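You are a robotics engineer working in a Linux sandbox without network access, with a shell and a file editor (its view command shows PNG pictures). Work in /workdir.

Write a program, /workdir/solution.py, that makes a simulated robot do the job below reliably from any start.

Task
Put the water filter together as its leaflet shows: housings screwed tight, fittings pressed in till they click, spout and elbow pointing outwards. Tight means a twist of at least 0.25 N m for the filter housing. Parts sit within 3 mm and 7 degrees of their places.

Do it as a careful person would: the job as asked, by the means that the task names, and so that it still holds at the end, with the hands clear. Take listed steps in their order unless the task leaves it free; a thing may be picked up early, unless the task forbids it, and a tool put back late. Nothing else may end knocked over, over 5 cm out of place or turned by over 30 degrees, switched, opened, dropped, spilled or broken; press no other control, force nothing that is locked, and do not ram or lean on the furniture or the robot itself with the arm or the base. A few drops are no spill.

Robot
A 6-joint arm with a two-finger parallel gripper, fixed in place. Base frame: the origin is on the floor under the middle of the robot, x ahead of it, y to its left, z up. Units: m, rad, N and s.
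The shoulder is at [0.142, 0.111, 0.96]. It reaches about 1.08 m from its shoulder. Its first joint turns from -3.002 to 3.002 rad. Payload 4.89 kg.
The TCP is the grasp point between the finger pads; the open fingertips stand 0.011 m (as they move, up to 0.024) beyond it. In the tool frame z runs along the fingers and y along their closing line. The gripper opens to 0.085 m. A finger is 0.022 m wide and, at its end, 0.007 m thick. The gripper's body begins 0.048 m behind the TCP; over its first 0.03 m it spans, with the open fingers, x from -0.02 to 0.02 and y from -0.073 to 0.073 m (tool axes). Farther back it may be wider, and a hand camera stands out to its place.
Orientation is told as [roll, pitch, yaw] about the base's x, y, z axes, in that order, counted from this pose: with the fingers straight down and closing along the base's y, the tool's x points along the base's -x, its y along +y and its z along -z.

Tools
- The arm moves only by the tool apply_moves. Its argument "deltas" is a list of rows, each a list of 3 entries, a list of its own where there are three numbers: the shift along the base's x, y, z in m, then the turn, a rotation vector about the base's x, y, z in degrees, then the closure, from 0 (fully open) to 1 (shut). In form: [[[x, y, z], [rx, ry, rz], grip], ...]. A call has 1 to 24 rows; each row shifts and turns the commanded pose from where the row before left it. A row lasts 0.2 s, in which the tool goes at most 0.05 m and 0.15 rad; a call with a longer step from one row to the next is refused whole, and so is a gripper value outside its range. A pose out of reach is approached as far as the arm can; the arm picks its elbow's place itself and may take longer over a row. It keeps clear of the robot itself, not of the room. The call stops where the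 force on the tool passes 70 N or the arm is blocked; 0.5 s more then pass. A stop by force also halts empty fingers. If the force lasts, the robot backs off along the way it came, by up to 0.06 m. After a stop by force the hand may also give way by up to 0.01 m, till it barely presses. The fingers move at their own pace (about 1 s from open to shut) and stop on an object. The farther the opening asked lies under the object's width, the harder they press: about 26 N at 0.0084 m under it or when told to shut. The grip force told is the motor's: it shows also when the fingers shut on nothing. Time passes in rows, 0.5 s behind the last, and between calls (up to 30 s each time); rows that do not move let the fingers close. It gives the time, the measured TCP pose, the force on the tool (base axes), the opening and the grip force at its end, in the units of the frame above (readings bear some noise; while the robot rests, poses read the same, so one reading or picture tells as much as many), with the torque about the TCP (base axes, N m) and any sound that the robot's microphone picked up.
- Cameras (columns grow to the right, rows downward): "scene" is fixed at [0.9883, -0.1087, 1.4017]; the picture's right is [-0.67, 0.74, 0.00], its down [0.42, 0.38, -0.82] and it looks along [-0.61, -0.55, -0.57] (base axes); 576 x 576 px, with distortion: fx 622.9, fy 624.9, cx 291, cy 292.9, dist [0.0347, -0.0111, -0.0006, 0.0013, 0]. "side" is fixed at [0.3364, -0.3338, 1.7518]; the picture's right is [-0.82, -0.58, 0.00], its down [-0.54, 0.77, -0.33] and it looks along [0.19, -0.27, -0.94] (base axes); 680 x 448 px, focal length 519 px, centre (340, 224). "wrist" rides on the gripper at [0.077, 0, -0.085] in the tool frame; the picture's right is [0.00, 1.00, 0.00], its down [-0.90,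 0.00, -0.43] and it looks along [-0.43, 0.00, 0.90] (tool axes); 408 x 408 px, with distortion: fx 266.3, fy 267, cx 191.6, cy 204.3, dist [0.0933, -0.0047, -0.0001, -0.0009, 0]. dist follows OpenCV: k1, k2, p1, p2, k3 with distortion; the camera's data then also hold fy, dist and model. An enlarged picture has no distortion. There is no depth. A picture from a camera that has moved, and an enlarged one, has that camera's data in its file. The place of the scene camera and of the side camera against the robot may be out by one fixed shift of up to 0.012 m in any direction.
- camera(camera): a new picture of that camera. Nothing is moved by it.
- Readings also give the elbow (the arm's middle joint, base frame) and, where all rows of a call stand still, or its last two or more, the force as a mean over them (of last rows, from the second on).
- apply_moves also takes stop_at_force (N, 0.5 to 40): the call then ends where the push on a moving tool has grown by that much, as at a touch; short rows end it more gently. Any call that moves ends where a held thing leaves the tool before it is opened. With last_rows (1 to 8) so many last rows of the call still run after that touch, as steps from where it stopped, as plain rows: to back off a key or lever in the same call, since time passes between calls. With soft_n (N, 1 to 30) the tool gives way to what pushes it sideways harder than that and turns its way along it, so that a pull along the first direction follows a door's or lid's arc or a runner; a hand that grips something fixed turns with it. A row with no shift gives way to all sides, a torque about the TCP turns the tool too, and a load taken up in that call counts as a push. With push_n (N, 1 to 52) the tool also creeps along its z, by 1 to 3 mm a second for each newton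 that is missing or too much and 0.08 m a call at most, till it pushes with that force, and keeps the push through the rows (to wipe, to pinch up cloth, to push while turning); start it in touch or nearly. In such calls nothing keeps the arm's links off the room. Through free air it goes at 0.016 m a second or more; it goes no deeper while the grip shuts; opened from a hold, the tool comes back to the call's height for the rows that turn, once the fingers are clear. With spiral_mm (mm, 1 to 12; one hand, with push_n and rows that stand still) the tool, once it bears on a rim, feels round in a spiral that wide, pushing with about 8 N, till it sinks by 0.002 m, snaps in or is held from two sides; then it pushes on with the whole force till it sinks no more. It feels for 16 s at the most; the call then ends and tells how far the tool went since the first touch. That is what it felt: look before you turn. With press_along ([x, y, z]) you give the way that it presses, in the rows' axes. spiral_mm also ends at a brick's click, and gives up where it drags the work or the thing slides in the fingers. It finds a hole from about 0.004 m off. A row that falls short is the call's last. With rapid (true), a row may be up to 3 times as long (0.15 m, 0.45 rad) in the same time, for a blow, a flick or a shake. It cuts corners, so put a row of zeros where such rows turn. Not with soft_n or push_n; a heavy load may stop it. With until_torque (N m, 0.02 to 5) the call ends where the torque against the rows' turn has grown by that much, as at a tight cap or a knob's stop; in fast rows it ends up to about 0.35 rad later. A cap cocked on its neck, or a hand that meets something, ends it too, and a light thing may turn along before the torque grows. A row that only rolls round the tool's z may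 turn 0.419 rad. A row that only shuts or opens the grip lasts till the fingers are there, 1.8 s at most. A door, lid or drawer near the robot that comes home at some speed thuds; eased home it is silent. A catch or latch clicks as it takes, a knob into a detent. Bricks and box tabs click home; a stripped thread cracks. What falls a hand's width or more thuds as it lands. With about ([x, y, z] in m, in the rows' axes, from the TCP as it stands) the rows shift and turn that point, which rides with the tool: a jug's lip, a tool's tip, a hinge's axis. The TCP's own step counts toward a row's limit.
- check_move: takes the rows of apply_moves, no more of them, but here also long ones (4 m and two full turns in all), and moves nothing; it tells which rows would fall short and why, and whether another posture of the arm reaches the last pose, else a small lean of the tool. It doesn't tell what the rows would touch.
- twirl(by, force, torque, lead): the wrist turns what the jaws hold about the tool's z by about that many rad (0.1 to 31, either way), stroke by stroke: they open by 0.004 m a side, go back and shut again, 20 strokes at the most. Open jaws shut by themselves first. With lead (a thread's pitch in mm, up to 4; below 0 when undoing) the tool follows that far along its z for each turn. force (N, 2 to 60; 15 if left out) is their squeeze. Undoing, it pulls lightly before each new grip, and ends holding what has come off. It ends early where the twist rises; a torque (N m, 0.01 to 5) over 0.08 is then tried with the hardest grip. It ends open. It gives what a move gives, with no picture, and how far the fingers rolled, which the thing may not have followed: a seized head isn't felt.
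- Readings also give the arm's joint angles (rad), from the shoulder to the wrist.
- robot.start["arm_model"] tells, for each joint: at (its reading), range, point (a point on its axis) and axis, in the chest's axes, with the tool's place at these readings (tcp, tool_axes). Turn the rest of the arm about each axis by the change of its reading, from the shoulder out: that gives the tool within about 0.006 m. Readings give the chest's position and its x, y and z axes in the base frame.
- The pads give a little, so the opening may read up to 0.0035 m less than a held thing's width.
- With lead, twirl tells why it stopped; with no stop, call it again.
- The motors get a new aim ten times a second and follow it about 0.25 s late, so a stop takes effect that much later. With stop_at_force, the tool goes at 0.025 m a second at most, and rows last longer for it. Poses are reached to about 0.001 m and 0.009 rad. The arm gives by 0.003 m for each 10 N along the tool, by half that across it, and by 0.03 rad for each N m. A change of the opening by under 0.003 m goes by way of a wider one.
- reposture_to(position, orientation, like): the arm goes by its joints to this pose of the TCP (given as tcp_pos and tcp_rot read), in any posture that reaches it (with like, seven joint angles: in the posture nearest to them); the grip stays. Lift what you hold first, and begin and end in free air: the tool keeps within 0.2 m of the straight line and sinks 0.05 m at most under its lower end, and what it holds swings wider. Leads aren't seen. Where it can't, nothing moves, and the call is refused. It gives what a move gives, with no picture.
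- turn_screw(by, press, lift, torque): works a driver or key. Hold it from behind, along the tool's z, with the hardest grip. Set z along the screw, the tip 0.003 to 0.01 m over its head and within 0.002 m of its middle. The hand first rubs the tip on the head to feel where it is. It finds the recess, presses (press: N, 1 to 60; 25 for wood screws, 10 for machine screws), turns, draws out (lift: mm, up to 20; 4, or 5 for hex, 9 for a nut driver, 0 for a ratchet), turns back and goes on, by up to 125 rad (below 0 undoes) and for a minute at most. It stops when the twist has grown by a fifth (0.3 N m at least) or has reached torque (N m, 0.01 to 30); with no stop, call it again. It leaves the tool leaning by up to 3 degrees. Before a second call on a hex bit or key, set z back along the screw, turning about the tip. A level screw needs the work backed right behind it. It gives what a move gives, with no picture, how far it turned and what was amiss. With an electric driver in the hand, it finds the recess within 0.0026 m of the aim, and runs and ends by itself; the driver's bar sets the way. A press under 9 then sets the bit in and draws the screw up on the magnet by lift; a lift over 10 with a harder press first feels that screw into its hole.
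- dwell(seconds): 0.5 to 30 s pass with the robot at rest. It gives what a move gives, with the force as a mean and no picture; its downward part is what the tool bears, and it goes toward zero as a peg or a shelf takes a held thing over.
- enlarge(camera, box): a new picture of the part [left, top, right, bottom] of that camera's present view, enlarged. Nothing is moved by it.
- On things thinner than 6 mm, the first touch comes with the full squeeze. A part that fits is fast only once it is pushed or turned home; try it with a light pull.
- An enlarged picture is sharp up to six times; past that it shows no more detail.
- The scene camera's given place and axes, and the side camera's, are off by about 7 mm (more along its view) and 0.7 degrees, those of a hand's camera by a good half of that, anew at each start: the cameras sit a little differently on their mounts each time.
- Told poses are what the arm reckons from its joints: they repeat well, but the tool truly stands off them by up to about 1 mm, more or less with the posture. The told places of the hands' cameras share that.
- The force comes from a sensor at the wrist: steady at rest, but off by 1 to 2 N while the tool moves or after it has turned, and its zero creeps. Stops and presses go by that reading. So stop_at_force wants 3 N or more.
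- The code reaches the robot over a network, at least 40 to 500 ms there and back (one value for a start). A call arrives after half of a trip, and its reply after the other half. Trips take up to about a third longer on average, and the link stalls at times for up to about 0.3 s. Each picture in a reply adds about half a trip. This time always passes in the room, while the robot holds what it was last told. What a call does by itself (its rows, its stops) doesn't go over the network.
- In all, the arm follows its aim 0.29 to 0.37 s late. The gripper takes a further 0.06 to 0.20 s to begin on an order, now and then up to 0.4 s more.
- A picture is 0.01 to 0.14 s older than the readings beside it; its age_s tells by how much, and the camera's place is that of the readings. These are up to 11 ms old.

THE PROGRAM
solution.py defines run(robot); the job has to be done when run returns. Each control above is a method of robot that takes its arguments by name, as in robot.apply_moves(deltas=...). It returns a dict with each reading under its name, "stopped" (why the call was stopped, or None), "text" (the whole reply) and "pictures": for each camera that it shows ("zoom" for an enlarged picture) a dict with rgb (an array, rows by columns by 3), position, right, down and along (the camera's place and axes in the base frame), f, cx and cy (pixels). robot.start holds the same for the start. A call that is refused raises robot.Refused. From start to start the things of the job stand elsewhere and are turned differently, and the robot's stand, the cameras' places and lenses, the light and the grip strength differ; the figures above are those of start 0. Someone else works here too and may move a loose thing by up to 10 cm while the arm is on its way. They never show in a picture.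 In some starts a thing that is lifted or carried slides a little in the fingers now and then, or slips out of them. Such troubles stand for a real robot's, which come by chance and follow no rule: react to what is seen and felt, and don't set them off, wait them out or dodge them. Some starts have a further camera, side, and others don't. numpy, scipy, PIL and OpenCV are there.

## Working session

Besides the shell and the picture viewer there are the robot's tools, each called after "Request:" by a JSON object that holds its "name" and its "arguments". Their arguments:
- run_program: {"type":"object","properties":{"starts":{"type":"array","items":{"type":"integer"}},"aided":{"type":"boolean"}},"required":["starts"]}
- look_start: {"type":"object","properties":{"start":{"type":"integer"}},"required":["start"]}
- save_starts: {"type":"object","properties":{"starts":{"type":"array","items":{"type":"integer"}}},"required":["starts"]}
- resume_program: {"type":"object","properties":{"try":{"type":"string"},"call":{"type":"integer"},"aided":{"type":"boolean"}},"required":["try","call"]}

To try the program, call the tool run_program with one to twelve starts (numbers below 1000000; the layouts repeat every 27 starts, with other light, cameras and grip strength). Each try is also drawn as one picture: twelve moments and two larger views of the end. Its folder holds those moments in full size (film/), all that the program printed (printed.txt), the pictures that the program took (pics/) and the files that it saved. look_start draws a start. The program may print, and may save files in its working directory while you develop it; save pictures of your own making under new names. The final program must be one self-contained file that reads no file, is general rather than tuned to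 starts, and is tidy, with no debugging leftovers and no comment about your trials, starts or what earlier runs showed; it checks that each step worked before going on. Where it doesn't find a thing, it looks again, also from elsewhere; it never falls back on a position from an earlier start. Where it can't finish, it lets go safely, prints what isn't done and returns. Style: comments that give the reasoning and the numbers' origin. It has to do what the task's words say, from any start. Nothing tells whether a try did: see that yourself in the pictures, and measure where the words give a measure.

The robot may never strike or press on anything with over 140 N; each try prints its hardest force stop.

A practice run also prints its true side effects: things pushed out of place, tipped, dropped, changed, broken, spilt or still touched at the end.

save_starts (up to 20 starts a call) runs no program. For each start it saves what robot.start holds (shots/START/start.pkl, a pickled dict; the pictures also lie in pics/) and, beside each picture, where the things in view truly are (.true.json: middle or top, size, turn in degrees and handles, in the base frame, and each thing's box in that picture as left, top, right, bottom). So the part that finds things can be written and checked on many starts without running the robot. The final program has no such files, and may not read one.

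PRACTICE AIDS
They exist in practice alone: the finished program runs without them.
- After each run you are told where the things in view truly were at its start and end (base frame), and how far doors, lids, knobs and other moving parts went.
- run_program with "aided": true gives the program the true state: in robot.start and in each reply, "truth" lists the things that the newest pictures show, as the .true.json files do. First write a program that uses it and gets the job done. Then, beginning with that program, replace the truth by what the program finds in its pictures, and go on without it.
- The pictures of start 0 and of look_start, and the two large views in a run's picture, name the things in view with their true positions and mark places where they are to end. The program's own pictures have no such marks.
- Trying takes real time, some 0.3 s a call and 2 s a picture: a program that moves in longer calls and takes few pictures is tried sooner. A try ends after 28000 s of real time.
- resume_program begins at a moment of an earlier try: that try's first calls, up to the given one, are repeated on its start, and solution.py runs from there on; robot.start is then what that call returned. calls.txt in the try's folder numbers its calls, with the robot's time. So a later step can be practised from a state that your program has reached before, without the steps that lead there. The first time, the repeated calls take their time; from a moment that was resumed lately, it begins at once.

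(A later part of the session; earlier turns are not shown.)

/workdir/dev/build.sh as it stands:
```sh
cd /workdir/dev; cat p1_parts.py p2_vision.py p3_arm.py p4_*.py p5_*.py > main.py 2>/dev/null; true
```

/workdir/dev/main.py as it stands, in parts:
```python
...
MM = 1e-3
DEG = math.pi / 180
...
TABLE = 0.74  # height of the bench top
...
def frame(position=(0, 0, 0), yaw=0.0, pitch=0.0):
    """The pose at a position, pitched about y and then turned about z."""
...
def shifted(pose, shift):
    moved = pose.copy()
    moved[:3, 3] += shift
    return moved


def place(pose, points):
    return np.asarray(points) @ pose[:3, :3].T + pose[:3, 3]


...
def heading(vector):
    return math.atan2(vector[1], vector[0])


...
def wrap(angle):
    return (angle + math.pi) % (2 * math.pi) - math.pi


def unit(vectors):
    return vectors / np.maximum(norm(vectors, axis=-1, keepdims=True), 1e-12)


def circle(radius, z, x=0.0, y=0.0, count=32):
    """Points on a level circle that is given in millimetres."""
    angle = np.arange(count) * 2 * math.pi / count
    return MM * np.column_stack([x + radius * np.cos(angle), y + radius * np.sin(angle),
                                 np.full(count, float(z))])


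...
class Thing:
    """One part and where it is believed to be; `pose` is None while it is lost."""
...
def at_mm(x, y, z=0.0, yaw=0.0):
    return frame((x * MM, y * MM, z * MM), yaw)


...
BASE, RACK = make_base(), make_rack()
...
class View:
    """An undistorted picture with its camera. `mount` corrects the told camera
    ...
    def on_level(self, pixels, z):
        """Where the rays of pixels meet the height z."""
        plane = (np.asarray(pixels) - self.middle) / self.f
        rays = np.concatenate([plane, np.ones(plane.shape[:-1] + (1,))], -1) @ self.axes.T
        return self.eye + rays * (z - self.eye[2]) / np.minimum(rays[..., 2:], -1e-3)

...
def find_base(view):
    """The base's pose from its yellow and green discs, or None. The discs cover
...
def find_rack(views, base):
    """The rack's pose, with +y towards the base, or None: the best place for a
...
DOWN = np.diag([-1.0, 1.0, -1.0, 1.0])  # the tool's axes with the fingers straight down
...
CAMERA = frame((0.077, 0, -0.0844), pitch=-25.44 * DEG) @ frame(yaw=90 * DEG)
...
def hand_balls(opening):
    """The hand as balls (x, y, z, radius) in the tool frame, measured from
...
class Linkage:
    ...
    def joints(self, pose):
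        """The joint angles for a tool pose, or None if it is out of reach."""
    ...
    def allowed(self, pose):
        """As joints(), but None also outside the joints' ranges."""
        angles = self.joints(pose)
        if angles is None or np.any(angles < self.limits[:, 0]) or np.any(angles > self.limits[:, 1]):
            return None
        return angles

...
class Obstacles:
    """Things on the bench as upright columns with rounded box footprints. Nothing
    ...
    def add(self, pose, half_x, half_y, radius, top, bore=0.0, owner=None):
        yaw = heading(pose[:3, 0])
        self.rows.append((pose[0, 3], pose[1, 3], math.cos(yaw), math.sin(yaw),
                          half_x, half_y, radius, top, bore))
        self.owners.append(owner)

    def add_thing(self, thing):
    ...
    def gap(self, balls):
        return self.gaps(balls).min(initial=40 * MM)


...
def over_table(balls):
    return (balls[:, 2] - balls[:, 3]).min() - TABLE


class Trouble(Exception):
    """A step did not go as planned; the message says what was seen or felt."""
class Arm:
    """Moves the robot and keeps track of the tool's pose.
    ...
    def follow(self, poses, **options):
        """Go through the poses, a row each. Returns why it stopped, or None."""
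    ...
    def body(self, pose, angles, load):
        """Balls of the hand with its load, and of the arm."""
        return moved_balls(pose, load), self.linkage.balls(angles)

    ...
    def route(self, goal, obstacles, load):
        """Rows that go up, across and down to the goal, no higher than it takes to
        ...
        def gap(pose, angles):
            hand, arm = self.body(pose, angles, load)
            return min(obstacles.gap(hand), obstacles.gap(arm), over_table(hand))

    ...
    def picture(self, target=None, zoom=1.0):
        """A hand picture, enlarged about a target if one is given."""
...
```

```bash
cd /workdir && cat dev/p3_arm.py
```

```text
# --------------------------------------------------------------------------
# The hand and the arm
# --------------------------------------------------------------------------

FULL_OPEN = 0.0853
DOWN = np.diag([-1.0, 1.0, -1.0, 1.0])  # the tool's axes with the fingers straight down
# The hand camera in the tool frame, as the task gives it: its columns are the
# picture's right, its down and its line of sight.
CAMERA = frame((0.077, 0, -0.0844), pitch=-25.44 * DEG) @ frame(yaw=90 * DEG)
PAD_HALF, PAD_LENGTH = 11 * MM, 37.5 * MM


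def fingertip(opening):
    """How far the fingertips stand beyond the TCP. They swing on links of 57 mm,
    from 24 mm when shut to 11 mm when open."""
    return 24 * MM - (57 * MM - math.sqrt((57 * MM) ** 2 - (opening / 2 - 5.5 * MM) ** 2))


def finger_pieces(opening):
    """Corner points (mm) of one finger, and the (y, z) ends of its two links."""
    inner, tip = opening / 2 / MM, fingertip(opening) / MM
    driver = (np.interp(opening, (0, 0.043, 0.085), (55, 63, 64)),
              np.interp(opening, (0, 0.043, 0.085), (-64, -74, -86)))
    knuckle, heel = (inner + 6, tip - 43), (inner + 21, tip - 50)
    return inner, tip, [(knuckle, (12.7, -78), 13), (heel, driver, 7), (knuckle, heel, 7)]


@lru_cache(maxsize=None)
def hand_balls(opening):
    """The hand as balls (x, y, z, radius) in the tool frame, measured from
    pictures. The bulky pieces carry a margin of 3 mm in their radius."""
    inner, tip, links = finger_pieces(opening)
    across = (-11, -5.5, 0, 5.5, 11)
    pieces = [(lattice(across, (inner, inner + 7.5), tip - np.arange(0, 38, 6.2)), 0),
              (lattice(across, (inner + 13.5,), tip - np.arange(6, 44, 6.2)), 0)]
    for start, end, half in links:
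        pieces += [(lattice((-half, 0, half), (y,), (z,)), 8)
                   for y, z in np.linspace(start, end, 3 if start[1] - end[1] < 10 else 6)]
    pieces += [(points * (1, -1, 1), radius) for points, radius in pieces]
    pieces += [(lattice((-12, 0, 12), (-16, -8, 0, 8, 16), (-53,)), 4),  # palm
               (lattice((-10, 10), (-30, 30), (-70, -84)), 12),
               (circle(30, -105, count=12), 11),
               (lattice((0,), (0,), range(-135, -261, -25)), 43),  # body and flange
               (lattice((-54, -42), (-16, 0, 16), (-86, -103, -120)), 6),  # cable box
               (lattice((50, 62), (0,), (-108,)), 11),  # camera and its bracket
               (place(CAMERA, lattice((-11, 0, 11), (-11, 0, 11), (-24, -12, -1))), 6)]
    return np.vstack([np.column_stack([points, np.full(len(points), radius * MM)])
                      for points, radius in pieces])


@lru_cache(maxsize=None)
def hand_solids(opening):
    """The fingers and their links as solids, for what they hide from the camera."""
    inner, tip, links = finger_pieces(opening)
    pieces = [lattice((-12, 12), (inner + 0.5, inner + 14), (tip + 1, tip - 45))]
    pieces += [np.vstack([lattice((-half - 7, half + 7), (y - 6, y + 7), (z - 7, z + 7))
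                          for y, z in (start, end)]) for start, end, half in links]
    return [Solid(points * (1, side, 1)) for points in pieces for side in (1, -1)]


class Linkage:
    """Closed-form kinematics of the arm, in the posture that it starts in: three
    parallel joints in an upright plane, then two wrist joints."""

    def __init__(self, start):
        model = start['arm_model']
        points = np.array(model['point']) + start['chest position']
        side, forward = np.array(model['axis'][1]), -np.array(model['axis'][5])
        tcp = np.add(model['tcp'], start['chest position'])
        self.shoulder = points[0]
        flat = [point - side * ((point - points[0]) @ side) for point in points]
        self.upper, self.fore = norm(flat[3] - flat[1]), norm(flat[4] - flat[3])
        self.offset = (points[5] - points[0]) @ side
        self.neck = (points[6] - points[5]) @ forward
        self.hand = (tcp - points[5]) @ np.array(model['tool_axes'])[:, 2]
        self.limits = np.delete(np.array(model['range']), 2, axis=0) + (0.08, -0.08)
        self.limits[2, 0] = 0.2  # a straighter elbow gives way too easily
        self.limits[4] = (0.35, math.pi - 0.35)  # away from the wrist's singularity

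    def joints(self, pose):
        """The joint angles for a tool pose, or None if it is out of reach."""
        along = pose[:3, 2]
        wrist = pose[:3, 3] - self.hand * along - self.shoulder
        distance = math.hypot(wrist[0], wrist[1])
        if distance < 0.25:
            return None
        pan = heading(wrist) - math.asin(self.offset / distance)
        c, s = math.cos(pan), math.sin(pan)
        ahead, aside = along[0] * c + along[1] * s, along[1] * c - along[0] * s
        pitch = math.atan2(-ahead, -along[2])
        x = wrist[0] * c + wrist[1] * s - self.neck * math.cos(pitch)
        z = wrist[2] + self.neck * math.sin(pitch)
        bend = (x * x + z * z - self.upper ** 2 - self.fore ** 2) / (2 * self.upper * self.fore)
        if abs(bend) > 1:
            return None
        elbow = math.acos(bend)
        lift = math.atan2(x, z) - math.atan2(self.fore * math.sin(elbow), self.upper + self.fore * bend)
        neck = np.array([c * math.cos(pitch), s * math.cos(pitch), -math.sin(pitch)])
        roll = math.atan2(neck @ pose[:3, 1], -neck @ pose[:3, 0])
        angles = np.array([pan, lift, elbow, lift + elbow - pitch, math.acos(aside), roll])
        return angles

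    def allowed(self, pose):
        """As joints(), but None also outside the joints' ranges."""
        angles = self.joints(pose)
        if angles is None or np.any(angles < self.limits[:, 0]) or np.any(angles > self.limits[:, 1]):
            return None
        return angles

    def skeleton(self, angles):
        """The elbow, the forearm's end, the wrist's first bend, and two axes."""
        pan, lift, elbow, wrist = angles[:4]
        ahead = np.array([math.cos(pan), math.sin(pan), 0])
        side = np.array([-ahead[1], ahead[0], 0])
        joint = self.shoulder + self.upper * (ahead * math.sin(lift) + UP * math.cos(lift))
        end = joint + self.fore * (ahead * math.sin(lift + elbow) + UP * math.cos(lift + elbow))
        neck = ahead * math.cos(lift + elbow - wrist) - UP * math.sin(lift + elbow - wrist)
        return joint, end, end + self.offset * side, side, neck

    def pose(self, angles):
        _, _, bend, side, neck = self.skeleton(angles)
        along = side * math.cos(angles[4]) - np.cross(neck, side) * math.sin(angles[4])
        across = np.cross(neck, along) * math.sin(angles[5]) - neck * math.cos(angles[5])
        pose = frame(bend + self.neck * neck + self.hand * along)
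        pose[:3, :3] = np.column_stack([across, np.cross(along, across), along])
        return pose

    def balls(self, angles):
        """The forearm and wrist as balls: links of 40 mm radius, with 12 mm to spare."""
        joint, end, bend, side, neck = self.skeleton(angles)
        points = np.vstack([np.linspace(joint, end, 9), np.linspace(end - 0.015 * side, bend, 5),
                            np.linspace(bend - 0.012 * neck, bend + self.neck * neck, 4)])
        return np.column_stack([points, np.full(len(points), 52 * MM)])


class Obstacles:
    """Things on the bench as upright columns with rounded box footprints. Nothing
    overhangs in this model, so a pose that is free stays free when raised."""

    def __init__(self):
        self.rows, self.owners = [], []

    def add(self, pose, half_x, half_y, radius, top, bore=0.0, owner=None):
        yaw = heading(pose[:3, 0])
        self.rows.append((pose[0, 3], pose[1, 3], math.cos(yaw), math.sin(yaw),
                          half_x, half_y, radius, top, bore))
        self.owners.append(owner)

    def add_thing(self, thing):
        for solid in thing.kind.solids:
            points = place(thing.pose, solid.points)
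            top = points[:, 2].max()
            if solid.axis is not None and abs(thing.pose[2, :3] @ solid.axis) > 0.98:
                middle = place(thing.pose, solid.centre)
                radius = norm((points - middle)[:, :2], axis=1).max()
                self.add(frame(middle), 0, 0, radius, top, solid.bore, thing)
            else:
                (x, y), size, angle = cv2.minAreaRect((points[:, :2] / MM).astype(np.float32))
                self.add(at_mm(x, y, yaw=angle * DEG), size[0] * MM / 2, size[1] * MM / 2, 0, top,
                         owner=thing)

    @cached_property
    def table(self):
        return np.array(self.rows, np.float32).reshape(-1, 9)

    def gaps(self, balls):
        """The least distance of the balls from each column, up to 40 mm."""
        x, y, _, _, half_x, half_y, radius, top, _ = self.table.T
        low = (balls[:, :3] - balls[:, 3:]).min(axis=0) - 40 * MM
        high = (balls[:, :3] + balls[:, 3:]).max(axis=0) + 40 * MM
        size = np.hypot(half_x, half_y) + radius
        near = ((top > low[2]) & (x + size > low[0]) & (x - size < high[0])
                & (y + size > low[1]) & (y - size < high[1]))
        gaps = np.full(len(top), 40 * MM)
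        if near.any():
            x, y, cos, sin, half_x, half_y, radius, top, bore = self.table[near].T[:, :, None]
            balls = balls.astype(np.float32)
            dx, dy = balls[:, 0] - x, balls[:, 1] - y
            u, v = np.abs(dx * cos + dy * sin) - half_x, np.abs(dy * cos - dx * sin) - half_y
            out = np.hypot(np.maximum(u, 0), np.maximum(v, 0)) + np.minimum(np.maximum(u, v), 0)
            out = np.where(bore > 0, np.maximum(out - radius, bore - out), out - radius)
            over = balls[:, 2] - top
            distance = (np.hypot(np.maximum(out, 0), np.maximum(over, 0))
                        + np.minimum(np.maximum(out, over), 0) - balls[:, 3])
            gaps[near] = np.minimum(distance.min(axis=1), 40 * MM)
        return gaps

    def gap(self, balls):
        return self.gaps(balls).min(initial=40 * MM)


def moved_balls(pose, balls):
    return np.column_stack([place(pose, balls[:, :3]), balls[:, 3]])


def over_table(balls):
    return (balls[:, 2] - balls[:, 3]).min() - TABLE


class Trouble(Exception):
    """A step did not go as planned; the message says what was seen or felt."""


class Arm:
    """Moves the robot and keeps track of the tool's pose.

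    The tool follows commanded steps more closely (0.3 mm) than its readings
    tell (0.5 mm), so the pose is the sum of the steps, set right by each hand
    picture, whose camera pose is the finest reading there is."""

    def __init__(self, robot):
        self.robot, self.reply = robot, robot.start
        self.linkage = Linkage(robot.start)
        self.pose = self.measured()
        self.closure = 0.0
        self.mount, self.gains = np.eye(4), np.ones(3)
        self.heard = ''

    def measured(self):
        pose = frame(self.reply['tcp_pos'])
        pose[:3, :3] = Rotation.from_euler('xyz', self.reply['tcp_rot']).as_matrix()
        return pose @ DOWN

    @property
    def opening(self):
        return round(self.reply['opening'], 3)

    def take(self, reply):
        """Note a reply. After a stop the arm's own aim is where it stands."""
        self.reply = reply
        self.heard += ' ' + str(reply.get('heard', ''))
        if reply['stopped'] or 'out of reach' in reply['text']:
            self.pose = self.measured()

    def follow(self, poses, **options):
        """Go through the poses, a row each. Returns why it stopped, or None."""
        for first in range(0, len(poses), 24):
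            rows = []
            for pose in poses[first:first + 24]:
                rows.append([(pose[:3, 3] - self.pose[:3, 3]).tolist(),
                             (turn_between(self.pose, pose) / DEG).tolist(), self.closure])
                self.pose = pose
            self.take(self.robot.apply_moves(deltas=rows, **options))
            if self.reply['stopped']:
                return self.reply['stopped']
        return None

    @staticmethod
    def line(start, end, stride=40 * MM):
        """Rows along a straight line, within the limits of 0.05 m and 0.15 rad."""
        shift, turn = end[:3, 3] - start[:3, 3], turn_between(start, end)
        count = math.ceil(max(norm(shift) / stride, norm(turn) / 0.148, 0.5))
        return [twist(shift * k / count, turn * k / count, start[:3, 3]) @ start
                for k in range(1, count + 1)]

    def swing(self, first, last):
        """Rows along a straight line in joint space, which never leaves the reach."""
        count = 1
        while True:
            angles = np.linspace(first, last, count + 1)
            poses = [self.linkage.pose(entry) for entry in angles]
            worst = max(max(norm(b[:3, 3] - a[:3, 3]) / 0.047, norm(turn_between(a, b)) / 0.142)
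                        for a, b in zip(poses, poses[1:]))
            if worst <= 1:
                return poses[1:], angles[1:]
            count = max(count + 1, int(count * worst))

    def move(self, pose, stride=40 * MM):
        stopped = self.follow(self.line(self.pose, pose, stride))
        if stopped:
            raise Trouble(stopped)

    def feel(self, pose, force):
        """Go straight towards a pose until the push grows by `force`; True if it did."""
        return bool(self.follow(self.line(self.pose, pose), stop_at_force=force))

    def set_opening(self, opening):
        """Set the opening that the fingers go to with the next rows."""
        self.closure = float(np.clip(1 - opening / FULL_OPEN, 0, 1))

    def fingers(self, opening):
        self.set_opening(opening)
        self.follow([self.pose])

    def body(self, pose, angles, load):
        """Balls of the hand with its load, and of the arm."""
        return moved_balls(pose, load), self.linkage.balls(angles)

    def raised(self, pose, z):
        """The pose at the height z, drawn in towards the robot if the reach needs it."""
        inwards = unit((self.linkage.shoulder - pose[:3, 3]) * (1, 1, 0))
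        for pull in np.arange(0, 0.2, 0.01):
            high = shifted(pose, (z - pose[2, 3]) * UP + pull * inwards)
            angles = self.linkage.joints(high)
            if angles is not None and angles[2] > 0.17:
                return high, angles
        return None, None

    def route(self, goal, obstacles, load):
        """Rows that go up, across and down to the goal, no higher than it takes to
        keep 15 mm from everything (or as much as the two ends leave)."""
        def gap(pose, angles):
            hand, arm = self.body(pose, angles, load)
            return min(obstacles.gap(hand), obstacles.gap(arm), over_table(hand))

        start = self.pose
        for z in np.arange(min(start[2, 3], goal[2, 3]), 1.25, 20 * MM):
            (rise, first), (drop, last) = (self.raised(end, max(z, end[2, 3])) for end in (start, goal))
            if rise is None or drop is None:
                continue
            across, angles = self.swing(first, last)
            halves = (np.vstack([[first], angles[:-1]]) + angles) / 2
            short = norm(goal[:2, 3] - start[:2, 3]) < 15 * MM and norm(turn_between(start, goal)) < 0.15
            need = min(15 * MM, 0.8 * gap(rise, first), 0.8 * gap(drop, last)) if short else 15 * MM
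            if all(gap(self.linkage.pose(entry), entry) >= need
                   for entry in itertools.chain([first], angles, halves)):
                # A row of rest at each corner keeps the lagging arm from cutting it.
                up = self.line(start, rise) + [rise] if rise[2, 3] - start[2, 3] > 2 * MM else []
                down = [drop] + self.line(drop, goal) if drop[2, 3] - goal[2, 3] > 2 * MM else []
                rows = (up + across + down)[:-1] + [goal]
                return [pose for a, b in zip([start] + rows, rows) for pose in self.line(a, b, 0.0495)]
        raise Trouble('found no free way for the arm')

    def picture(self, target=None, zoom=1.0):
        """A hand picture, enlarged about a target if one is given."""
        lens = self.robot.start['pictures']['wrist']
        size = lens['rgb'].shape[0]
        half, middle = int(size / zoom / 2), np.array([size, size]) / 2
        if target is not None:
            local = place(inv(self.pose @ CAMERA), target)
            middle = np.array([lens['cx'], lens['cy']]) + lens['f'] * local[:2] / local[2]
        x, y = (int(value) for value in np.clip(middle, half, size - half))
        reply = self.robot.enlarge(camera='wrist', box=[x - half, y - half, x + half, y + half])
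        view = View(reply['pictures']['zoom'], self.mount, self.gains)
        self.pose = view.told @ inv(CAMERA)
        view.hand = [(solid, self.pose) for solid in hand_solids(self.opening)]
        return view
```

View /workdir/start0/pics/000_scene.png

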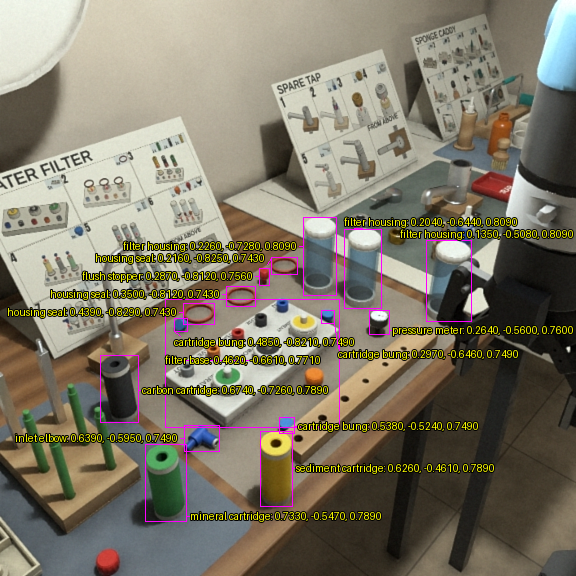

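```bash
cd /workdir && cat dev/lib0.py && cat dev/meas.py && cat shots/0/pics/000_scene.true.json | head -c 2500; ls shots/0/pics shots/5/pics
```

```text
import numpy as np, math, pickle, os, time
from scipy.spatial.transform import Rotation as Rot
R0=np.diag([-1.,1.,-1.])
def unit(v): v=np.asarray(v,float); return v/np.linalg.norm(v)
def rz(a): return Rot.from_rotvec([0,0,a]).as_matrix()
def rv(v): return Rot.from_rotvec(v).as_matrix()
def tool(yaw,pitch=0.,roll=0.): return rz(yaw)@rv([0,pitch,0])@rv([roll,0,0])@R0
class Arm:
    def __init__(s,robot):
        s.r=robot; s.last=robot.start; s.grip=0.0 if s.last['opening']>0.08 else 1.0; s.log=[]
    @property
    def p(s): return np.array(s.last['tcp_pos'])
    @property
    def R(s): return Rot.from_euler('xyz',s.last['tcp_rot']).as_matrix()@R0
    def rows(s,rows,**k):
        for i in range(0,len(rows),24):
            s.last=s.r.apply_moves(deltas=rows[i:i+24],**k)
            if s.last['stopped']: print('STOP',s.last['stopped']); break
        return s.last
    def go(s,p,R=None,grip=None,step=0.045,**k):
        if grip is not None: s.grip=grip
        R=s.R if R is None else R
        d=np.array(p)-s.p; w=Rot.from_matrix(R@s.R.T).as_rotvec()
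        n=max(1,math.ceil(np.linalg.norm(d)/step),math.ceil(np.linalg.norm(w)/0.14))
        return s.rows([[list(map(float,d/n)),list(map(float,np.degrees(w/n))),float(s.grip)]]*n,**k)
    def show(s,tag=''):
        l=s.last
        print(tag,'t',l['time'],'p',l['tcp_pos'],'r',l['tcp_rot'],'F',l['ft_force'],'T',l['ft_torque'],'open',l['opening'],l['finger_force'],{k:v for k,v in l.items() if k not in('time','tcp_pos','tcp_rot','ft_force','ft_torque','opening','finger_force','text','pictures','truth','joint angles','elbow','chest position','chest axes','arm_model') and v})
def proj(c,P):
    d=np.asarray(P,float)-c['position']; x=d@c['right']/(d@c['along']); y=d@c['down']/(d@c['along'])
    return np.array([c['cx']+c['f']*x,c['cy']+c['f']*y])
Z=np.array([0,0,1.])
SH=np.array([.06,0,.96]); L1,L2,D4,D5,D6=.425,.392,.134,.1,.2421
def ik(p,R):
    zt=R[:,2]; W=np.asarray(p)-D6*zt-SH
    q1=math.atan2(W[1],W[0])-math.asin(D4/math.hypot(W[0],W[1]))
    f=np.array([math.cos(q1),math.sin(q1),0]); u=np.cross(Z,f)
    q6=math.acos(zt@u); e=np.cross((zt-u*math.cos(q6))/math.sin(q6),u)
    phi=math.atan2(-e[2],e@f); P=W-D5*e; x,z=P@f,P[2]
    c=(x*x+z*z-L1*L1-L2*L2)/(2*L1*L2)
    if c>1: return None
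    q4=math.acos(c); q2=math.atan2(x,z)-math.atan2(L2*math.sin(q4),L1+L2*c)
    return np.array([q1,q2,q4,q2+q4-phi,q6,math.atan2(R[:,0]@np.cross(e,zt),-R[:,0]@e)])
def fk(q):
    f=np.array([math.cos(q[0]),math.sin(q[0]),0]); u=np.cross(Z,f)
    P=SH+L1*(f*math.sin(q[1])+Z*math.cos(q[1]))+L2*(f*math.sin(q[1]+q[2])+Z*math.cos(q[1]+q[2]))
    phi=q[1]+q[2]-q[3]; e=f*math.cos(phi)-Z*math.sin(phi)
    zt=u*math.cos(q[4])-np.cross(e,u)*math.sin(q[4]); xt=-e*math.cos(q[5])+np.cross(e,zt)*math.sin(q[5])
    return P+D4*u+D5*e+D6*zt,np.column_stack([xt,np.cross(zt,xt),zt])
def jgo(s,p,R):
    q0=ik(s.p,s.R); q1=ik(p,R)
    if q1 is None or abs(q1[5])>3 or q1[2]<.15: print('NO IK',q1); return False
    n=2
    while True:
        P=[fk(q0+(q1-q0)*k/n) for k in range(n+1)]
        d=[(b[0]-a[0],Rot.from_matrix(b[1]@a[1].T).as_rotvec()) for a,b in zip(P,P[1:])]
        if max(max(np.linalg.norm(a)/.048,np.linalg.norm(b)/.145) for a,b in d)<=1: break
        n+=1
    s.rows([[a.tolist(),np.degrees(b).tolist(),float(s.grip)] for a,b in d]); return True
Arm.jgo=jgo
class Arm2(Arm):
    def __init__(s,robot):
        Arm.__init__(s,robot); s.cp=Arm.p.fget(s); s.cR=Arm.R.fget(s); s.out=[]
    p=property(lambda s:s.cp); R=property(lambda s:s.cR)
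    def sync(s): s.cp=Arm.p.fget(s); s.cR=Arm.R.fget(s)
    def rows(s,rows,**k):
        for i in range(0,len(rows),24):
            s.last=s.r.apply_moves(deltas=rows[i:i+24],**k)
            if s.last['stopped'] or 'push_n' in k or any('reach' in x for x in s.last): s.sync(); break
            for d,w,g in rows[i:i+24]: s.cp=s.cp+d; s.cR=rv(np.radians(w))@s.cR
        return s.last
    def setgrip(s,w):
        s.grip=float(np.clip(1-w/.0853,0,1)); s.rows([[[0,0,0],[0,0,0],s.grip]])
    def say(s,tag):
        l=s.last; print(tag,'| cmd',np.round(s.cp,4),'|',' ; '.join(x for x in l['text'].split('\n') if not x.startswith(('joint','chest','elbow'))))
    def shot(s,name,P=None,half=None,cam='wrist'):
        c=dict(s.r.start['pictures'][cam]); H,W=c['rgb'].shape[:2]
        if cam=='wrist':
            c['position']=s.p+s.R@[.077,0,-.0844]; c['along']=s.R@[-.4295,0,.903]; c['right']=s.R[:,1]; c['down']=np.cross(c['along'],c['right'])
        box=[0,0,W,H]
        if P is not None:
            u=proj(c,P); h=int(min(H/2,half*c['f']/((np.array(P)-c['position'])@c['along']))); u=np.clip(u,h,[W-h,H-h]).astype(int); box=[int(v) for v in(u[0]-h,u[1]-h,u[0]+h,u[1]+h)]
        z=s.r.enlarge(camera=cam,box=box)['pictures']['zoom']
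        if cam=='wrist':
            d=np.array([.077,0,-.0844]); x=-.903*z['down']-.4295*z['along']; Rc=np.column_stack([x,z['right'],np.cross(x,z['right'])])
            print('   shot',name,'cam-cmd mm',np.round((z['position']-Rc@d-s.p)*1e3,2),'read-cmd',np.round((np.array(s.last['tcp_pos'])-s.p)*1e3,2),'rot',np.round(Rot.from_matrix(Rc@s.R.T).as_rotvec(),4))
        s.out.append((name,z,s.p,s.R,s.last['opening'])); pickle.dump(s.out,open('views.pkl','wb'))
def tip(w): return .024-(.057-math.sqrt(.057**2-(w/2-.0055)**2))
import sys; sys.path.insert(0,'/workdir/dev')
from lib0 import *
import cv2
from scipy.optimize import least_squares
class Pic:
    def __init__(s,d):
        s.rgb=d['rgb']; s.pos=np.array(d['position']); A=np.column_stack([d['right'],d['down'],d['along']]); u,_,vt=np.linalg.svd(A); s.ax=u@vt
        s.f=d['f']; s.c=np.array([d['cx'],d['cy']])
        L=np.log(cv2.GaussianBlur(s.rgb.astype(np.float32),(0,0),0.7)+15)
        F=np.dstack([.8*L.mean(2),L[...,0]-L[...,1],L[...,2]-L[...,1]])
        gx=cv2.Sobel(F,-1,1,0)/8; gy=cv2.Sobel(F,-1,0,1)/8
        s.A=(gx*gx-gy*gy).sum(2); s.B=2*(gx*gy).sum(2)
    def proj(s,P,cal=np.zeros(6)):
        q=((P-s.pos)@s.ax-cal[:3])@rv(cal[3:]); return s.c+s.f*q[...,:2]/q[...,2:]
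    def ray(s,u,cal=np.zeros(6)):
        return s.pos+s.ax@cal[:3], s.ax@rv(cal[3:])@np.append((np.array(u)-s.c)/s.f,1)
    def onz(s,u,z,cal=np.zeros(6)):
        o,d=s.ray(u,cal); return o+d*(z-o[2])/d[2]
    def edges(s,u,n,L):
        t=np.arange(-L,L+.01,.5); X=(u[:,None]+t[None,:,None]*n[:,None]).astype(np.float32)
        a=cv2.remap(s.A,X[...,0],X[...,1],cv2.INTER_LINEAR); b=cv2.remap(s.B,X[...,0],X[...,1],cv2.INTER_LINEAR)
        m=np.sqrt(np.maximum(0,a*(n[:,:1]**2-n[:,1:]**2)+b*2*n[:,:1]*n[:,1:]))
        k=np.argmax(m*np.exp(-(t/L)**2),1); k=np.clip(k,2,len(t)-3); i=np.arange(len(u))
        for _ in range(2): k=np.clip(k+(m[i,k+1]>m[i,k])-1*(m[i,k-1]>m[i,k]),2,len(t)-3)
        l,c,r=m[i,k-2],m[i,k],m[i,k+2]
        return t[k]+np.clip(.5*(l-r)/np.minimum(l-2*c+r,-1e-9),-1,1),c
def circ(c,r,n=48):
    a=np.linspace(0,2*np.pi,n,endpoint=False); return np.array(c)+r*np.column_stack([np.cos(a),np.sin(a),0*a])
def draw(p,curves,cal,scale=2):
    im=cv2.resize(p.rgb,None,fx=scale,fy=scale,interpolation=cv2.INTER_CUBIC)
    for C in curves:
        for u in (p.proj(C,cal)+.5)*scale-.5:
            if abs(u).max()<5000: cv2.circle(im,(int(u[0]*16),int(u[1]*16)),12,(255,0,255),-1,cv2.LINE_AA,4)
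    return im
def sheet(ims,cols,fn='/workdir/m.png'):
    h,w=ims[0].shape[:2]; rows=-(-len(ims)//cols); W=np.zeros((h*rows,w*cols,3),np.uint8)
    for i,im in enumerate(ims): W[h*(i//cols):h*(i//cols+1),w*(i%cols):w*(i%cols+1)]=im
    cv2.imwrite(fn,W[...,::-1])
def tri(obs,cal):
    A=np.zeros((3,3)); b=np.zeros(3)
    for p,u in obs:
        o,d=p.ray(u,cal); d=unit(d); M=np.eye(3)-np.outer(d,d); A+=M; b+=M@o
    return np.linalg.solve(A,b)
{"time_s": 0.0, "things": [{"name": "filter base", "centre": [0.462, -0.661, 0.771], "size": [0.27, 0.136, 0.062], "yaw": 1.0, "tilt": 0, "foot_top_z": [0.74, 0.802], "box": [165, 299, 339, 427]}, {"name": "housing seal", "centre": [0.439, -0.829, 0.743], "size": [0.054, 0.054, 0.007], "yaw": -57.0, "tilt": 0, "foot_top_z": [0.74, 0.747], "box": [183, 303, 214, 324]}, {"name": "sediment cartridge", "centre": [0.626, -0.461, 0.789], "size": [0.036, 0.038, 0.098], "yaw": -9.0, "tilt": 0, "foot_top_z": [0.74, 0.838], "box": [260, 431, 292, 506]}, {"name": "cartridge bung", "centre": [0.538, -0.524, 0.749], "size": [0.022, 0.022, 0.019], "yaw": 61.0, "tilt": 0, "foot_top_z": [0.74, 0.759], "box": [279, 417, 294, 433]}, {"name": "housing seal", "centre": [0.35, -0.812, 0.743], "size": [0.054, 0.054, 0.007], "yaw": -27.0, "tilt": 0, "foot_top_z": [0.74, 0.747], "box": [226, 286, 255, 306]}, {"name": "carbon cartridge", "centre": [0.674, -0.726, 0.789], "size": [0.036, 0.038, 0.098], "yaw": 112.0, "tilt": 0, "foot_top_z": [0.74, 0.838], "box": [100, 355, 138, 422]}, {"name": "cartridge bung", "centre": [0.485, -0.821, 0.749], "size": [0.022, 0.022, 0.019], "yaw": 136.0, "tilt": 62, "foot_top_z": [0.731, 0.767], "box": [174, 318, 187, 331]}, {"name": "housing seal", "centre": [0.216, -0.825, 0.743], "size": [0.054, 0.054, 0.007], "yaw": -139.0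, "tilt": 0, "foot_top_z": [0.74, 0.747], "box": [271, 257, 297, 274]}, {"name": "mineral cartridge", "centre": [0.733, -0.547, 0.789], "size": [0.036, 0.038, 0.098], "yaw": -125.0, "tilt": 0, "foot_top_z": [0.74, 0.838], "box": [145, 444, 186, 521]}, {"name": "cartridge bung", "centre": [0.297, -0.646, 0.749], "size": [0.022, 0.022, 0.019], "yaw": -169.0, "tilt": 0, "foot_top_z": [0.74, 0.759], "box": [321, 310, 334, 323]}, {"name": "filter housing", "centre": [0.135, -0.508, 0.809], "size": [0.056, 0.056, 0.138], "yaw": -10.0, "tilt": 0, "foot_top_z": [0.74, 0.878], "box": [426, 240, 471, 321]}, {"name": "filter housing", "centre": [0.204, -0.644, 0.809], "size": [0.056, 0.056, 0.138], "yaw": 75.0, "tilt": 0, "foot_top_z": [0.74, 0.878], "box": [344, 229, 381, 308]}, {"name": "filter housing", "centre": [0.226, -0.728, 0.809], "size": [0.056, 0.056, 0.138], "yaw": -9.0, "tilt": 0, "foot_top_z": [0.74, 0.878], "box": [303, 217, 336, 295]}, {"name": "inlet elbow", "centre": [0.639, -0.595, 0.749], "size": [0.036, 0.019, 0.041], "yaw": -80.0, "tilt": 90, "foot_top_z": [0.738, 0.76], "box": [184, 425, 219, 451]}, {"name": "presshots/0/pics:
000_scene.json
000_scene.png
000_scene.true.json
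000_side.json
000_side.png
000_side.true.json
000_wrist.json
000_wrist.png
000_wrist.true.json

shots/5/pics:
000_scene.json
000_scene.png
000_scene.true.json
000_side.json
000_side.png
000_side.true.json
000_wrist.json
000_wrist.png
000_wrist.true.json
```

```bash
cd /workdir && python3 -c "
import pickle,numpy as np
for r in ('004','006','007','008'):
    V=pickle.load(open(f'runs/{r}_start0/views.pkl','rb'))
    print(r,len(V))
    for v in V:
        z=v[1]
        print('  ',v[0],z['rgb'].shape,round(z['f']),np.round(z['position'],3),end=';')
    print()
s=pickle.load(open('shots/0/start.pkl','rb'));print(s.keys()); print({k:(v if k!='rgb' else v.shape) for k,v in s['pictures']['wrist'].items()})
for n in range(17):
    try: s=pickle.load(open(f'shots/{n}/start.pkl','rb'))
    except: continue
    print(n,s['tcp_pos'],s['tcp_rot'],list(s['pictures']),s['joint angles'])
"
```

```text
004 11
   base (408, 408, 3) 266 [ 0.45  -0.629  1.109];   base2 (408, 408, 3) 266 [ 0.461 -0.43   0.97 ];   elbow (408, 408, 3) 266 [ 0.61  -0.563  1.079];   elbow2 (408, 408, 3) 266 [ 0.503 -0.516  0.904];   meter (408, 408, 3) 266 [ 0.263 -0.343  0.884];   valve (408, 408, 3) 266 [ 0.449 -0.327  0.883];   bung (408, 408, 3) 266 [ 0.538 -0.307  0.873];   cart (408, 408, 3) 266 [ 0.625 -0.201  0.938];   housing (408, 408, 3) 266 [ 0.135 -0.248  0.958];   stopper (408, 408, 3) 266 [ 0.323 -0.602  0.966];   spout (408, 408, 3) 266 [ 0.579 -0.562  1.053];
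006 16
   b (408, 408, 3) 416 [ 0.461 -0.533  1.05 ];   b (408, 408, 3) 390 [ 0.358 -0.602  1.032];   b (408, 408, 3) 391 [ 0.358 -0.72   1.032];   b (408, 408, 3) 390 [ 0.441 -0.778  1.032];   b (408, 408, 3) 390 [ 0.574 -0.621  1.032];   b (408, 408, 3) 416 [ 0.462 -0.401  0.928];   neck (408, 408, 3) 1123 [ 0.462 -0.435  0.876];   neck (408, 408, 3) 1029 [ 0.462 -0.582  0.978];   port (408, 408, 3) 1650 [ 0.35  -0.647  0.973];   port (408, 408, 3) 1648 [ 0.349 -0.536  0.893];   seal (408, 408, 3) 1282 [ 0.349 -0.701  0.934];   rack (408, 408, 3) 334 [ 0.439 -0.462  1.058];   rack (408, 408, 3) 332 [ 0.44  -0.244  0.93 ];   rackh (408, 408, 3) 1362 [ 0.439 -0.489  0.959];   spout (408, 408, 3) 604 [ 0.58  -0.5    1.038];   spout (408, 408, 3) 604 [ 0.327 -0.618  1.037];
007 29
   pre (408, 408, 3) 624 [ 0.272 -0.812  0.906];   held (408, 408, 3) 279 [ 0.272 -0.812  1.015];   over (408, 408, 3) 279 [ 0.471 -0.632  0.912];   seal (408, 408, 3) 1328 [ 0.471 -0.632  1.014];   pre (408, 408, 3) 624 [ 0.69  -0.482  0.974];   held (408, 408, 3) 279 [ 0.69  -0.482  1.015];   over (408, 408, 3) 279 [ 0.507 -0.567  0.985];   overS (576, 576, 3) 3206 [ 0.988 -0.109  1.402];   cart (408, 408, 3) 992 [ 0.507 -0.567  1.045];   pre (408, 408, 3) 624 [ 0.536 -0.447  0.909];   held (408, 408, 3) 279 [ 0.536 -0.447  1.014];   over (408, 408, 3) 842 [ 0.548 -0.556  1.   ];   overS (576, 576, 3) 6184 [ 0.988 -0.109  1.402];   bung (408, 408, 3) 941 [ 0.548 -0.556  1.044];   bungS (576, 576, 3) 6184 [ 0.988 -0.109  1.402];   pre (408, 408, 3) 624 [ 0.134 -0.432  1.006];   held (408, 408, 3) 279 [ 0.134 -0.431  1.114];   over (408, 408, 3) 976 [ 0.548 -0.556  1.114];   overS (576, 576, 3) 3043 [ 0.988 -0.109  1.402];   over2 (408, 408, 3) 993 [ 0.548 -0.555  1.016];   hS (576, 576, 3) 6647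 [ 0.988 -0.109  1.402];   hS (576, 576, 3) 6647 [ 0.988 -0.109  1.402];   hS (576, 576, 3) 6647 [ 0.988 -0.109  1.402];   pre (408, 408, 3) 653 [ 0.444 -0.511  0.946];   held (408, 408, 3) 279 [ 0.444 -0.511  1.085];   over (408, 408, 3) 854 [ 0.406 -0.662  0.937];   overS (576, 576, 3) 7464 [ 0.988 -0.109  1.402];   in (408, 408, 3) 740 [ 0.406 -0.662  0.916];   valveS (576, 576, 3) 7464 [ 0.988 -0.109  1.402];
008 26
   pre (408, 408, 3) 624 [ 0.444 -0.475  0.924];   held (408, 408, 3) 279 [ 0.444 -0.475  0.964];   over (408, 408, 3) 817 [ 0.516 -0.624  0.911];   valveS (576, 576, 3) 7186 [ 0.988 -0.109  1.402];   pre (408, 408, 3) 624 [ 0.625 -0.384  0.975];   held (408, 408, 3) 279 [ 0.625 -0.384  1.015];   over (408, 408, 3) 279 [ 0.371 -0.56   0.98 ];   cartS (576, 576, 3) 4079 [ 0.988 -0.109  1.402];   cart (408, 408, 3) 992 [ 0.372 -0.559  1.054];   pre (408, 408, 3) 624 [ 0.536 -0.447  0.918];   held (408, 408, 3) 279 [ 0.537 -0.447  1.024];   over (408, 408, 3) 817 [ 0.371 -0.56   1.006];   bung (408, 408, 3) 925 [ 0.371 -0.56   1.053];   bungS (576, 576, 3) 6906 [ 0.988 -0.109  1.402];   spout (408, 408, 3) 279 [ 0.501 -0.66   0.962];   spout (408, 408, 3) 279 [ 0.514 -0.679  0.878];   spoutS (576, 576, 3) 2281 [ 0.988 -0.109  1.402];   spoutS (576, 576, 3) 2281 [ 0.988 -0.109  1.402];   spoutS (576, 576, 3) 8195 [ 0.988 -0.109  1.402];   spoutS (448, 680, 3) 1938 [ 0.336 -0.334  1.752];   held (408, 408, 3) 279 [ 0.502 -0.597  0.873];   spoutS (576, 576, 3) 7806 [ 0.988 -0.109  1.402];   spoutS (448, 680, 3) 6840 [ 0.336 -0.334  1.752];   spoutS (576, 576, 3) 7806 [ 0.988 -0.109  1.402];   spoutS (576, 576, 3) 7806 [ 0.988 -0.109  1.402];   spoutS (576, 576, 3) 2141 [ 0.988 -0.109  1.402];
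dict_keys(['stopped', 'text', 'time', 'tcp_pos', 'tcp_rot', 'ft_force', 'ft_torque', 'opening', 'finger_force', 'joint angles', 'elbow', 'chest position', 'chest axes', 'pictures', 'arm_model'])
{'position': array([ 0.5108, -0.2211,  1.1428]), 'right': array([-2.e-04,  1.e+00,  1.e-04]), 'down': array([9.033e-01, 1.000e-04, 4.290e-01]), 'along': array([ 4.290e-01,  1.000e-04, -9.033e-01]), 'f': 266.3, 'cx': 191.6, 'cy': 204.3, 'fy': 267.0, 'dist': array([ 0.0933, -0.0047, -0.0001, -0.0009,  0.    ]), 'model': 'radial', 'age_s': 0.026, 'rgb': (408, 408, 3)}
0 [0.5881, -0.2208, 1.0584] [0.0, 0.0, 0.0] ['scene', 'wrist', 'side'] [-0.632, 0.171, 0.0, 1.6, 1.772, 1.571, -0.632]
1 [0.4689, 0.3598, 1.0673] [0.0, 0.0, 0.0] ['scene', 'wrist', 'side'] [0.473, 0.101, 0.0, 1.658, 1.759, 1.571, 0.473]
2 [0.3362, -0.4965, 1.0173] [0.0, 0.0, 0.0] ['scene', 'wrist', 'side'] [-1.3, 0.185, 0.0, 1.691, 1.878, 1.571, -1.3]
3 [0.0046, -0.6079, 1.0634] [0.0, 0.0, 0.0] ['scene', 'wrist', 'side'] [-1.883, 0.26, 0.0, 1.478, 1.74, 1.571, -1.883]
4 [0.4151, 0.1658, 1.0505] [0.0, 0.0, 0.0] ['scene', 'wrist', 'side'] [0.087, -0.278, 0.0, 2.044, 1.766, 1.571, 0.087]
5 [0.5232, 0.029, 1.0776] [0.0, -0.002, 0.002] ['scene', 'wrist', 'side'] [-0.23, -0.101, 0.0, 1.834, 1.735, 1.571, -0.232]
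6 [0.4314, -0.266, 1.0162] [0.0, 0.0, 0.0] ['scene', 'wrist', 'side'] [-0.92, -0.082, 0.0, 1.977, 1.897, 1.571, -0.92]
7 [0.0604, -0.5542, 0.9891] [0.0, 0.0, -0.002] ['scene', 'wrist', 'side'] [-1.815, 0.176, 0.0, 1.78, 1.957, 1.571, -1.813]
8 [0.2026, 0.3897, 1.0534] [0.0, 0.0, 0.0] ['scene', 'wrist', 'side'] [0.892, -0.216, 0.0, 1.991, 1.775, 1.571, 0.89]
9 [0.3396, -0.4356, 1.0839] [0.0, 0.0, 0.0] ['scene', 'wrist', 'side'] [-1.262, 0.028, 0.0, 1.693, 1.723, 1.571, -1.262]
10 [0.3799, -0.5117, 1.0243] [-0.001, 0.0, 0.0] ['scene', 'wrist', 'side'] [-1.236, 0.262, 0.0, 1.578, 1.841, 1.571, -1.236]
11 [-0.0436, -0.5588, 1.0387] [0.0, 0.0, 0.0] ['scene', 'wrist', 'side'] [-1.991, 0.171, 0.0, 1.651, 1.822, 1.571, -1.991]
12 [0.5563, 0.0667, 1.0888] [0.0, 0.0, 0.002] ['scene', 'wrist', 'side'] [-0.138, -0.012, 0.0, 1.723, 1.71, 1.571, -0.138]
13 [0.546, 0.1257, 1.0352] [0.0, -0.002, 0.0] ['scene', 'wrist', 'side'] [-0.017, 0.016, 0.0, 1.834, 1.85, 1.571, -0.016]
14 [0.0186, -0.4526, 1.0804] [0.0, 0.0, 0.0] ['scene', 'wrist', 'side'] [-1.962, -0.126, 0.0, 1.848, 1.723, 1.571, -1.962]
15 [0.5127, -0.0744, 1.0285] [0.0, 0.002, 0.0] ['scene', 'wrist', 'side'] [-0.459, -0.086, 0.0, 1.948, 1.861, 1.573, -0.457]
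16 [0.6106, 0.1185, 1.067] [-0.002, 0.0, 0.0] ['scene', 'wrist', 'side'] [-0.028, 0.147, 0.0, 1.607, 1.754, 1.573, -0.028]
```

```bash
cd /workdir && cat > dev/p4_a_bench.py <<'EOF'


# --------------------------------------------------------------------------
# The bench: where everything is
# --------------------------------------------------------------------------

TALLEST = 0.215  # the spout in its block
# The places to look at, in the rack's frame (mm): they cover the mat and its rim.
SURVEY = ((-330, 50), (-330, 280), (-50, 300), (230, 280), (230, 50), (-50, 30))


class Bench:
    """Keeps the poses of the base, the rack and all loose things up to date."""

    def __init__(self, arm):
        self.arm = arm
        self.base, self.rack = Thing(BASE), Thing(RACK)
        self.things = []
        self.surveyed = False

    def obstacles(self, without=()):
        """All that the hand has to avoid. Until the bench has been surveyed, that
        is a blanket as high as the tallest part."""
        found = Obstacles()
        if not self.surveyed:
            found.add(frame(), 1.5, 1.5, 0, TABLE + TALLEST)
        for thing in [self.base, self.rack] + self.things:
            if thing.pose is not None and thing not in without:
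                found.add_thing(thing)
        if self.rack.pose is not None:
            for (x0, x1), (y0, y1), top in FURNITURE:
                found.add(self.rack.pose @ at_mm((x0 + x1) / 2, (y0 + y1) / 2),
                          (x1 - x0) / 2 * MM, (y1 - y0) / 2 * MM, 0, TABLE + top * MM)
        return found

    def viewpoints(self, target, distance, slant=0.0, unlike=()):
        """Free tool poses that show a target from that distance, best first. The
        line of sight should be `slant` off the vertical, and the camera should be
        turned otherwise than in the views `unlike`."""
        now = self.arm.linkage.joints(self.arm.pose)
        ranked = []
        for yaw, pitch in itertools.product(range(0, 360, 15), (37, 25, 12, 0, -12, -25)):
            tool = frame(yaw=yaw * DEG, pitch=pitch * DEG) @ DOWN
            camera = tool @ CAMERA
            sight = camera[:3, :3] @ unit(np.array([0, -0.2, 1]))  # clear of the fingers
            tool = shifted(tool, target - distance * sight - camera[:3, 3])
            angles = self.arm.linkage.allowed(tool)
            if angles is not None:
                alike = sum(max(0, camera[:3, 0] @ view.axes[:, 0]) ** 2 for view in unlike)
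                cost = (abs(math.acos(-sight[2]) - slant) + 0.3 * alike
                        + (0.05 * np.abs(angles - now).max() if now is not None else 0))
                ranked.append((cost, len(ranked), tool, angles))
        obstacles, hand = self.obstacles(), hand_balls(self.arm.opening)
        for _, _, tool, angles in sorted(ranked):
            balls = np.vstack(self.arm.body(tool, angles, hand))
            if min(obstacles.gap(balls), over_table(balls)) > 18 * MM:
                yield tool

    def go(self, pose, load=None, without=()):
        load = hand_balls(self.arm.opening) if load is None else load
        stopped = self.arm.follow(self.arm.route(pose, self.obstacles(without), load))
        if stopped:
            raise Trouble(stopped)

    def look(self, target, distance, span=None, slant=0.0, unlike=()):
        """A picture of a target, `span` wide if that is given. Where no viewpoint
        is free, it is taken from farther off."""
        for far in distance * np.array([1, 1.2, 1.45, 1.75, 2.1]):
            for tool in self.viewpoints(target, far, slant, unlike):
                self.go(tool)
                # The whole picture spans about 1.45 times the distance.
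                return self.arm.picture(target, 1 if span is None else np.clip(1.45 * far / span, 1, 6))
        raise Trouble('found no viewpoint')

    def guess_base(self):
        """Where the fixed cameras see the base, or else the spot they are aimed at."""
        pictures = self.arm.robot.start['pictures']
        views = [View(pictures[name]) for name in ('scene', 'side') if name in pictures]
        for view in views:
            pose = find_base(view)
            if pose is not None:
                return pose[:3, 3]
        return views[0].on_level(views[0].middle, TABLE)

    def find_fixtures(self):
        """Find the base and the rack from high up; returns the views taken."""
        guess, views = self.guess_base(), []
        for spot in np.vstack([guess, guess + circle(220, 0, count=6)]):
            views = [self.look(spot, 0.48)]
            self.base.pose = find_base(views[0])
            if self.base.pose is not None:
                break
        else:
            raise Trouble('found no filter base')
        for _ in range(4):
            views.append(self.look(self.base.pose[:3, 3], 0.48, unlike=views))
            self.rack.pose = find_rack(views, self.base.pose)
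            if self.rack.pose is not None:
                return views
        raise Trouble('found no rack')

    def survey_views(self):
        views = []
        for x, y in SURVEY:
            views.append(self.look(place(self.rack.pose, (x * MM, y * MM, 0)), 0.40, unlike=views[-1:]))
        return views


FURNITURE = (((-450, -336), (121, 289), 160), ((-260, 260), (400, 600), 300))
EOF
cat > dev/rec.py <<'EOF'
"""dev only: record every call and reply, print a line for each."""
import pickle, time, numpy as np
class Recorder:
    def __init__(s, robot, verbose=False):
        s._r=robot; s.start=robot.start; s.Refused=robot.Refused; s.f=open('replies.pkl','wb'); s.n=0; s.verbose=verbose
        pickle.dump(('start',{},robot.start),s.f); s.f.flush(); s.t0=time.time()
    def __getattr__(s,name):
        fn=getattr(s._r,name)
        def call(**k):
            r=fn(**k); s.n+=1
            pickle.dump((name,k,r),s.f); s.f.flush()
            if r.get('stopped') or s.verbose: print('  #',s.n,name,r.get('time'),r.get('stopped'),r.get('heard',''))
            return r
        return call
def load(fn):
    out=[]
    with open(fn,'rb') as f:
        while True:
            try: out.append(pickle.load(f))
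            except EOFError: return out
EOF
sh dev/build.sh
cat > solution.py <<'EOF'
import sys,time; sys.path.insert(0,'/workdir/dev')
from main import *
from rec import Recorder
def run(robot):
    t=time.time(); print('real',time.strftime('%H:%M:%S'))
    r=Recorder(robot); arm=Arm(r); b=Bench(arm)
    v=b.find_fixtures(); print(len(v),'base',b.base.pose[:3,3],heading(b.base.pose[:3,0])/DEG,'rack',b.rack.pose[:3,3],heading(b.rack.pose[:3,0])/DEG)
    v+=b.survey_views()
    print('real',time.strftime('%H:%M:%S'),'sim',arm.reply['time'])
EOF
python3 - <<'EOF'
import sys,pickle,json; sys.path.insert(0,'/workdir/dev')
from main import *
R={0:(.396,-.487,180),1:(.382,.498,270),3:(.444,-.442,180),4:(.385,.501,270),5:(.394,.442,270),6:(.447,-.438,180),7:(.389,-.444,180),8:(.406,.458,268),9:(.374,-.229,225),10:(.448,-.489,180),11:(.498,-.44,180),12:(.394,.469,270),13:(.397,.507,270),14:(.455,-.505,180),15:(.488,.45,270),16:(.392,.504,270)}
class Fake: pass
for n,(x,y,a) in R.items():
    s=pickle.load(open(f'/workdir/shots/{n}/start.pkl','rb'))
    T=json.load(open(f'/workdir/shots/{n}/pics/000_scene.true.json'))['things']
    b=[t for t in T if t['name']=='filter base'][0]
    rack=frame((x,y,TABLE),a*DEG)
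    r=Fake(); r.start=s; arm=Arm(r); B=Bench(arm); g=B.guess_base()
    tool=next(B.viewpoints(g,.48),None)
    rows=arm.route(tool,B.obstacles(),hand_balls(.085)) if tool is not None else []
    B.rack.pose=rack
    ok=[]
    for sx,sy in SURVEY:
        t=next(B.viewpoints(place(rack,(sx*MM,sy*MM,0)),.40),None)
        ok.append(None if t is None else round(math.acos(-((t@CAMERA)[:3,:3]@unit(np.array([0,-.2,1])))[2])/DEG))
    print(n,np.round(place(inv(rack),b['centre'])*1e3)[:2],round(wrap((b['yaw']-a)*DEG)/DEG),'robot',np.round(place(inv(rack),(.06,0,0))*1e3)[:2],len(rows),ok)
EOF
```

```text
0 [-66. 174.] -179 robot [ 336. -487.] 10 [2, 11, 2, 2, 2, 2]
1 [ -9. 177.] 2 robot [ 498. -322.] 6 [2, 11, 2, 2, 2, 2]
3 [  3. 129.] -179 robot [ 384. -442.] 11 [2, 11, 2, 2, 2, 2]
4 [  6. 165.] 0 robot [ 501. -325.] 9 [2, 11, 2, 2, 2, 2]
5 [  3. 165.] 178 robot [ 442. -334.] 11 [2, 11, 2, 2, 2, 2]
6 [-39. 165.] 1 robot [ 387. -438.] 9 [2, 11, 2, 2, 2, 2]
7 [ 15. 141.] -3 robot [ 329. -444.] 9 [2, 11, 2, 2, 2, 2]
8 [-23. 140.] -177 robot [ 470. -330.] 9 [2, 11, 2, 2, 2, 2]
9 [ -8. 170.] 0 robot [  60. -384.] 5 [2, 2, 2, 2, 2, 2]
10 [ -6. 147.] 3 robot [ 388. -489.] 6 [2, 11, 2, 2, 2, 2]
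11 [ 15. 180.] 4 robot [ 438. -440.] 14 [2, 11, 2, 2, 2, 2]
12 [ 24. 156.] 0 robot [ 469. -334.] 12 [2, 11, 2, 2, 2, 2]
13 [ 24. 159.] -2 robot [ 507. -337.] 9 [2, 11, 2, 2, 2, 2]
14 [ 48. 204.] 106 robot [ 395. -505.] 12 [2, 11, 2, 2, 2, 2]
15 [ 24. 159.] 4 robot [ 450. -428.] 16 [2, 11, 2, 2, 2, 2]
16 [  9. 156.] 1 robot [ 504. -332.] 9 [2, 11, 2, 2, 2, 2]
```

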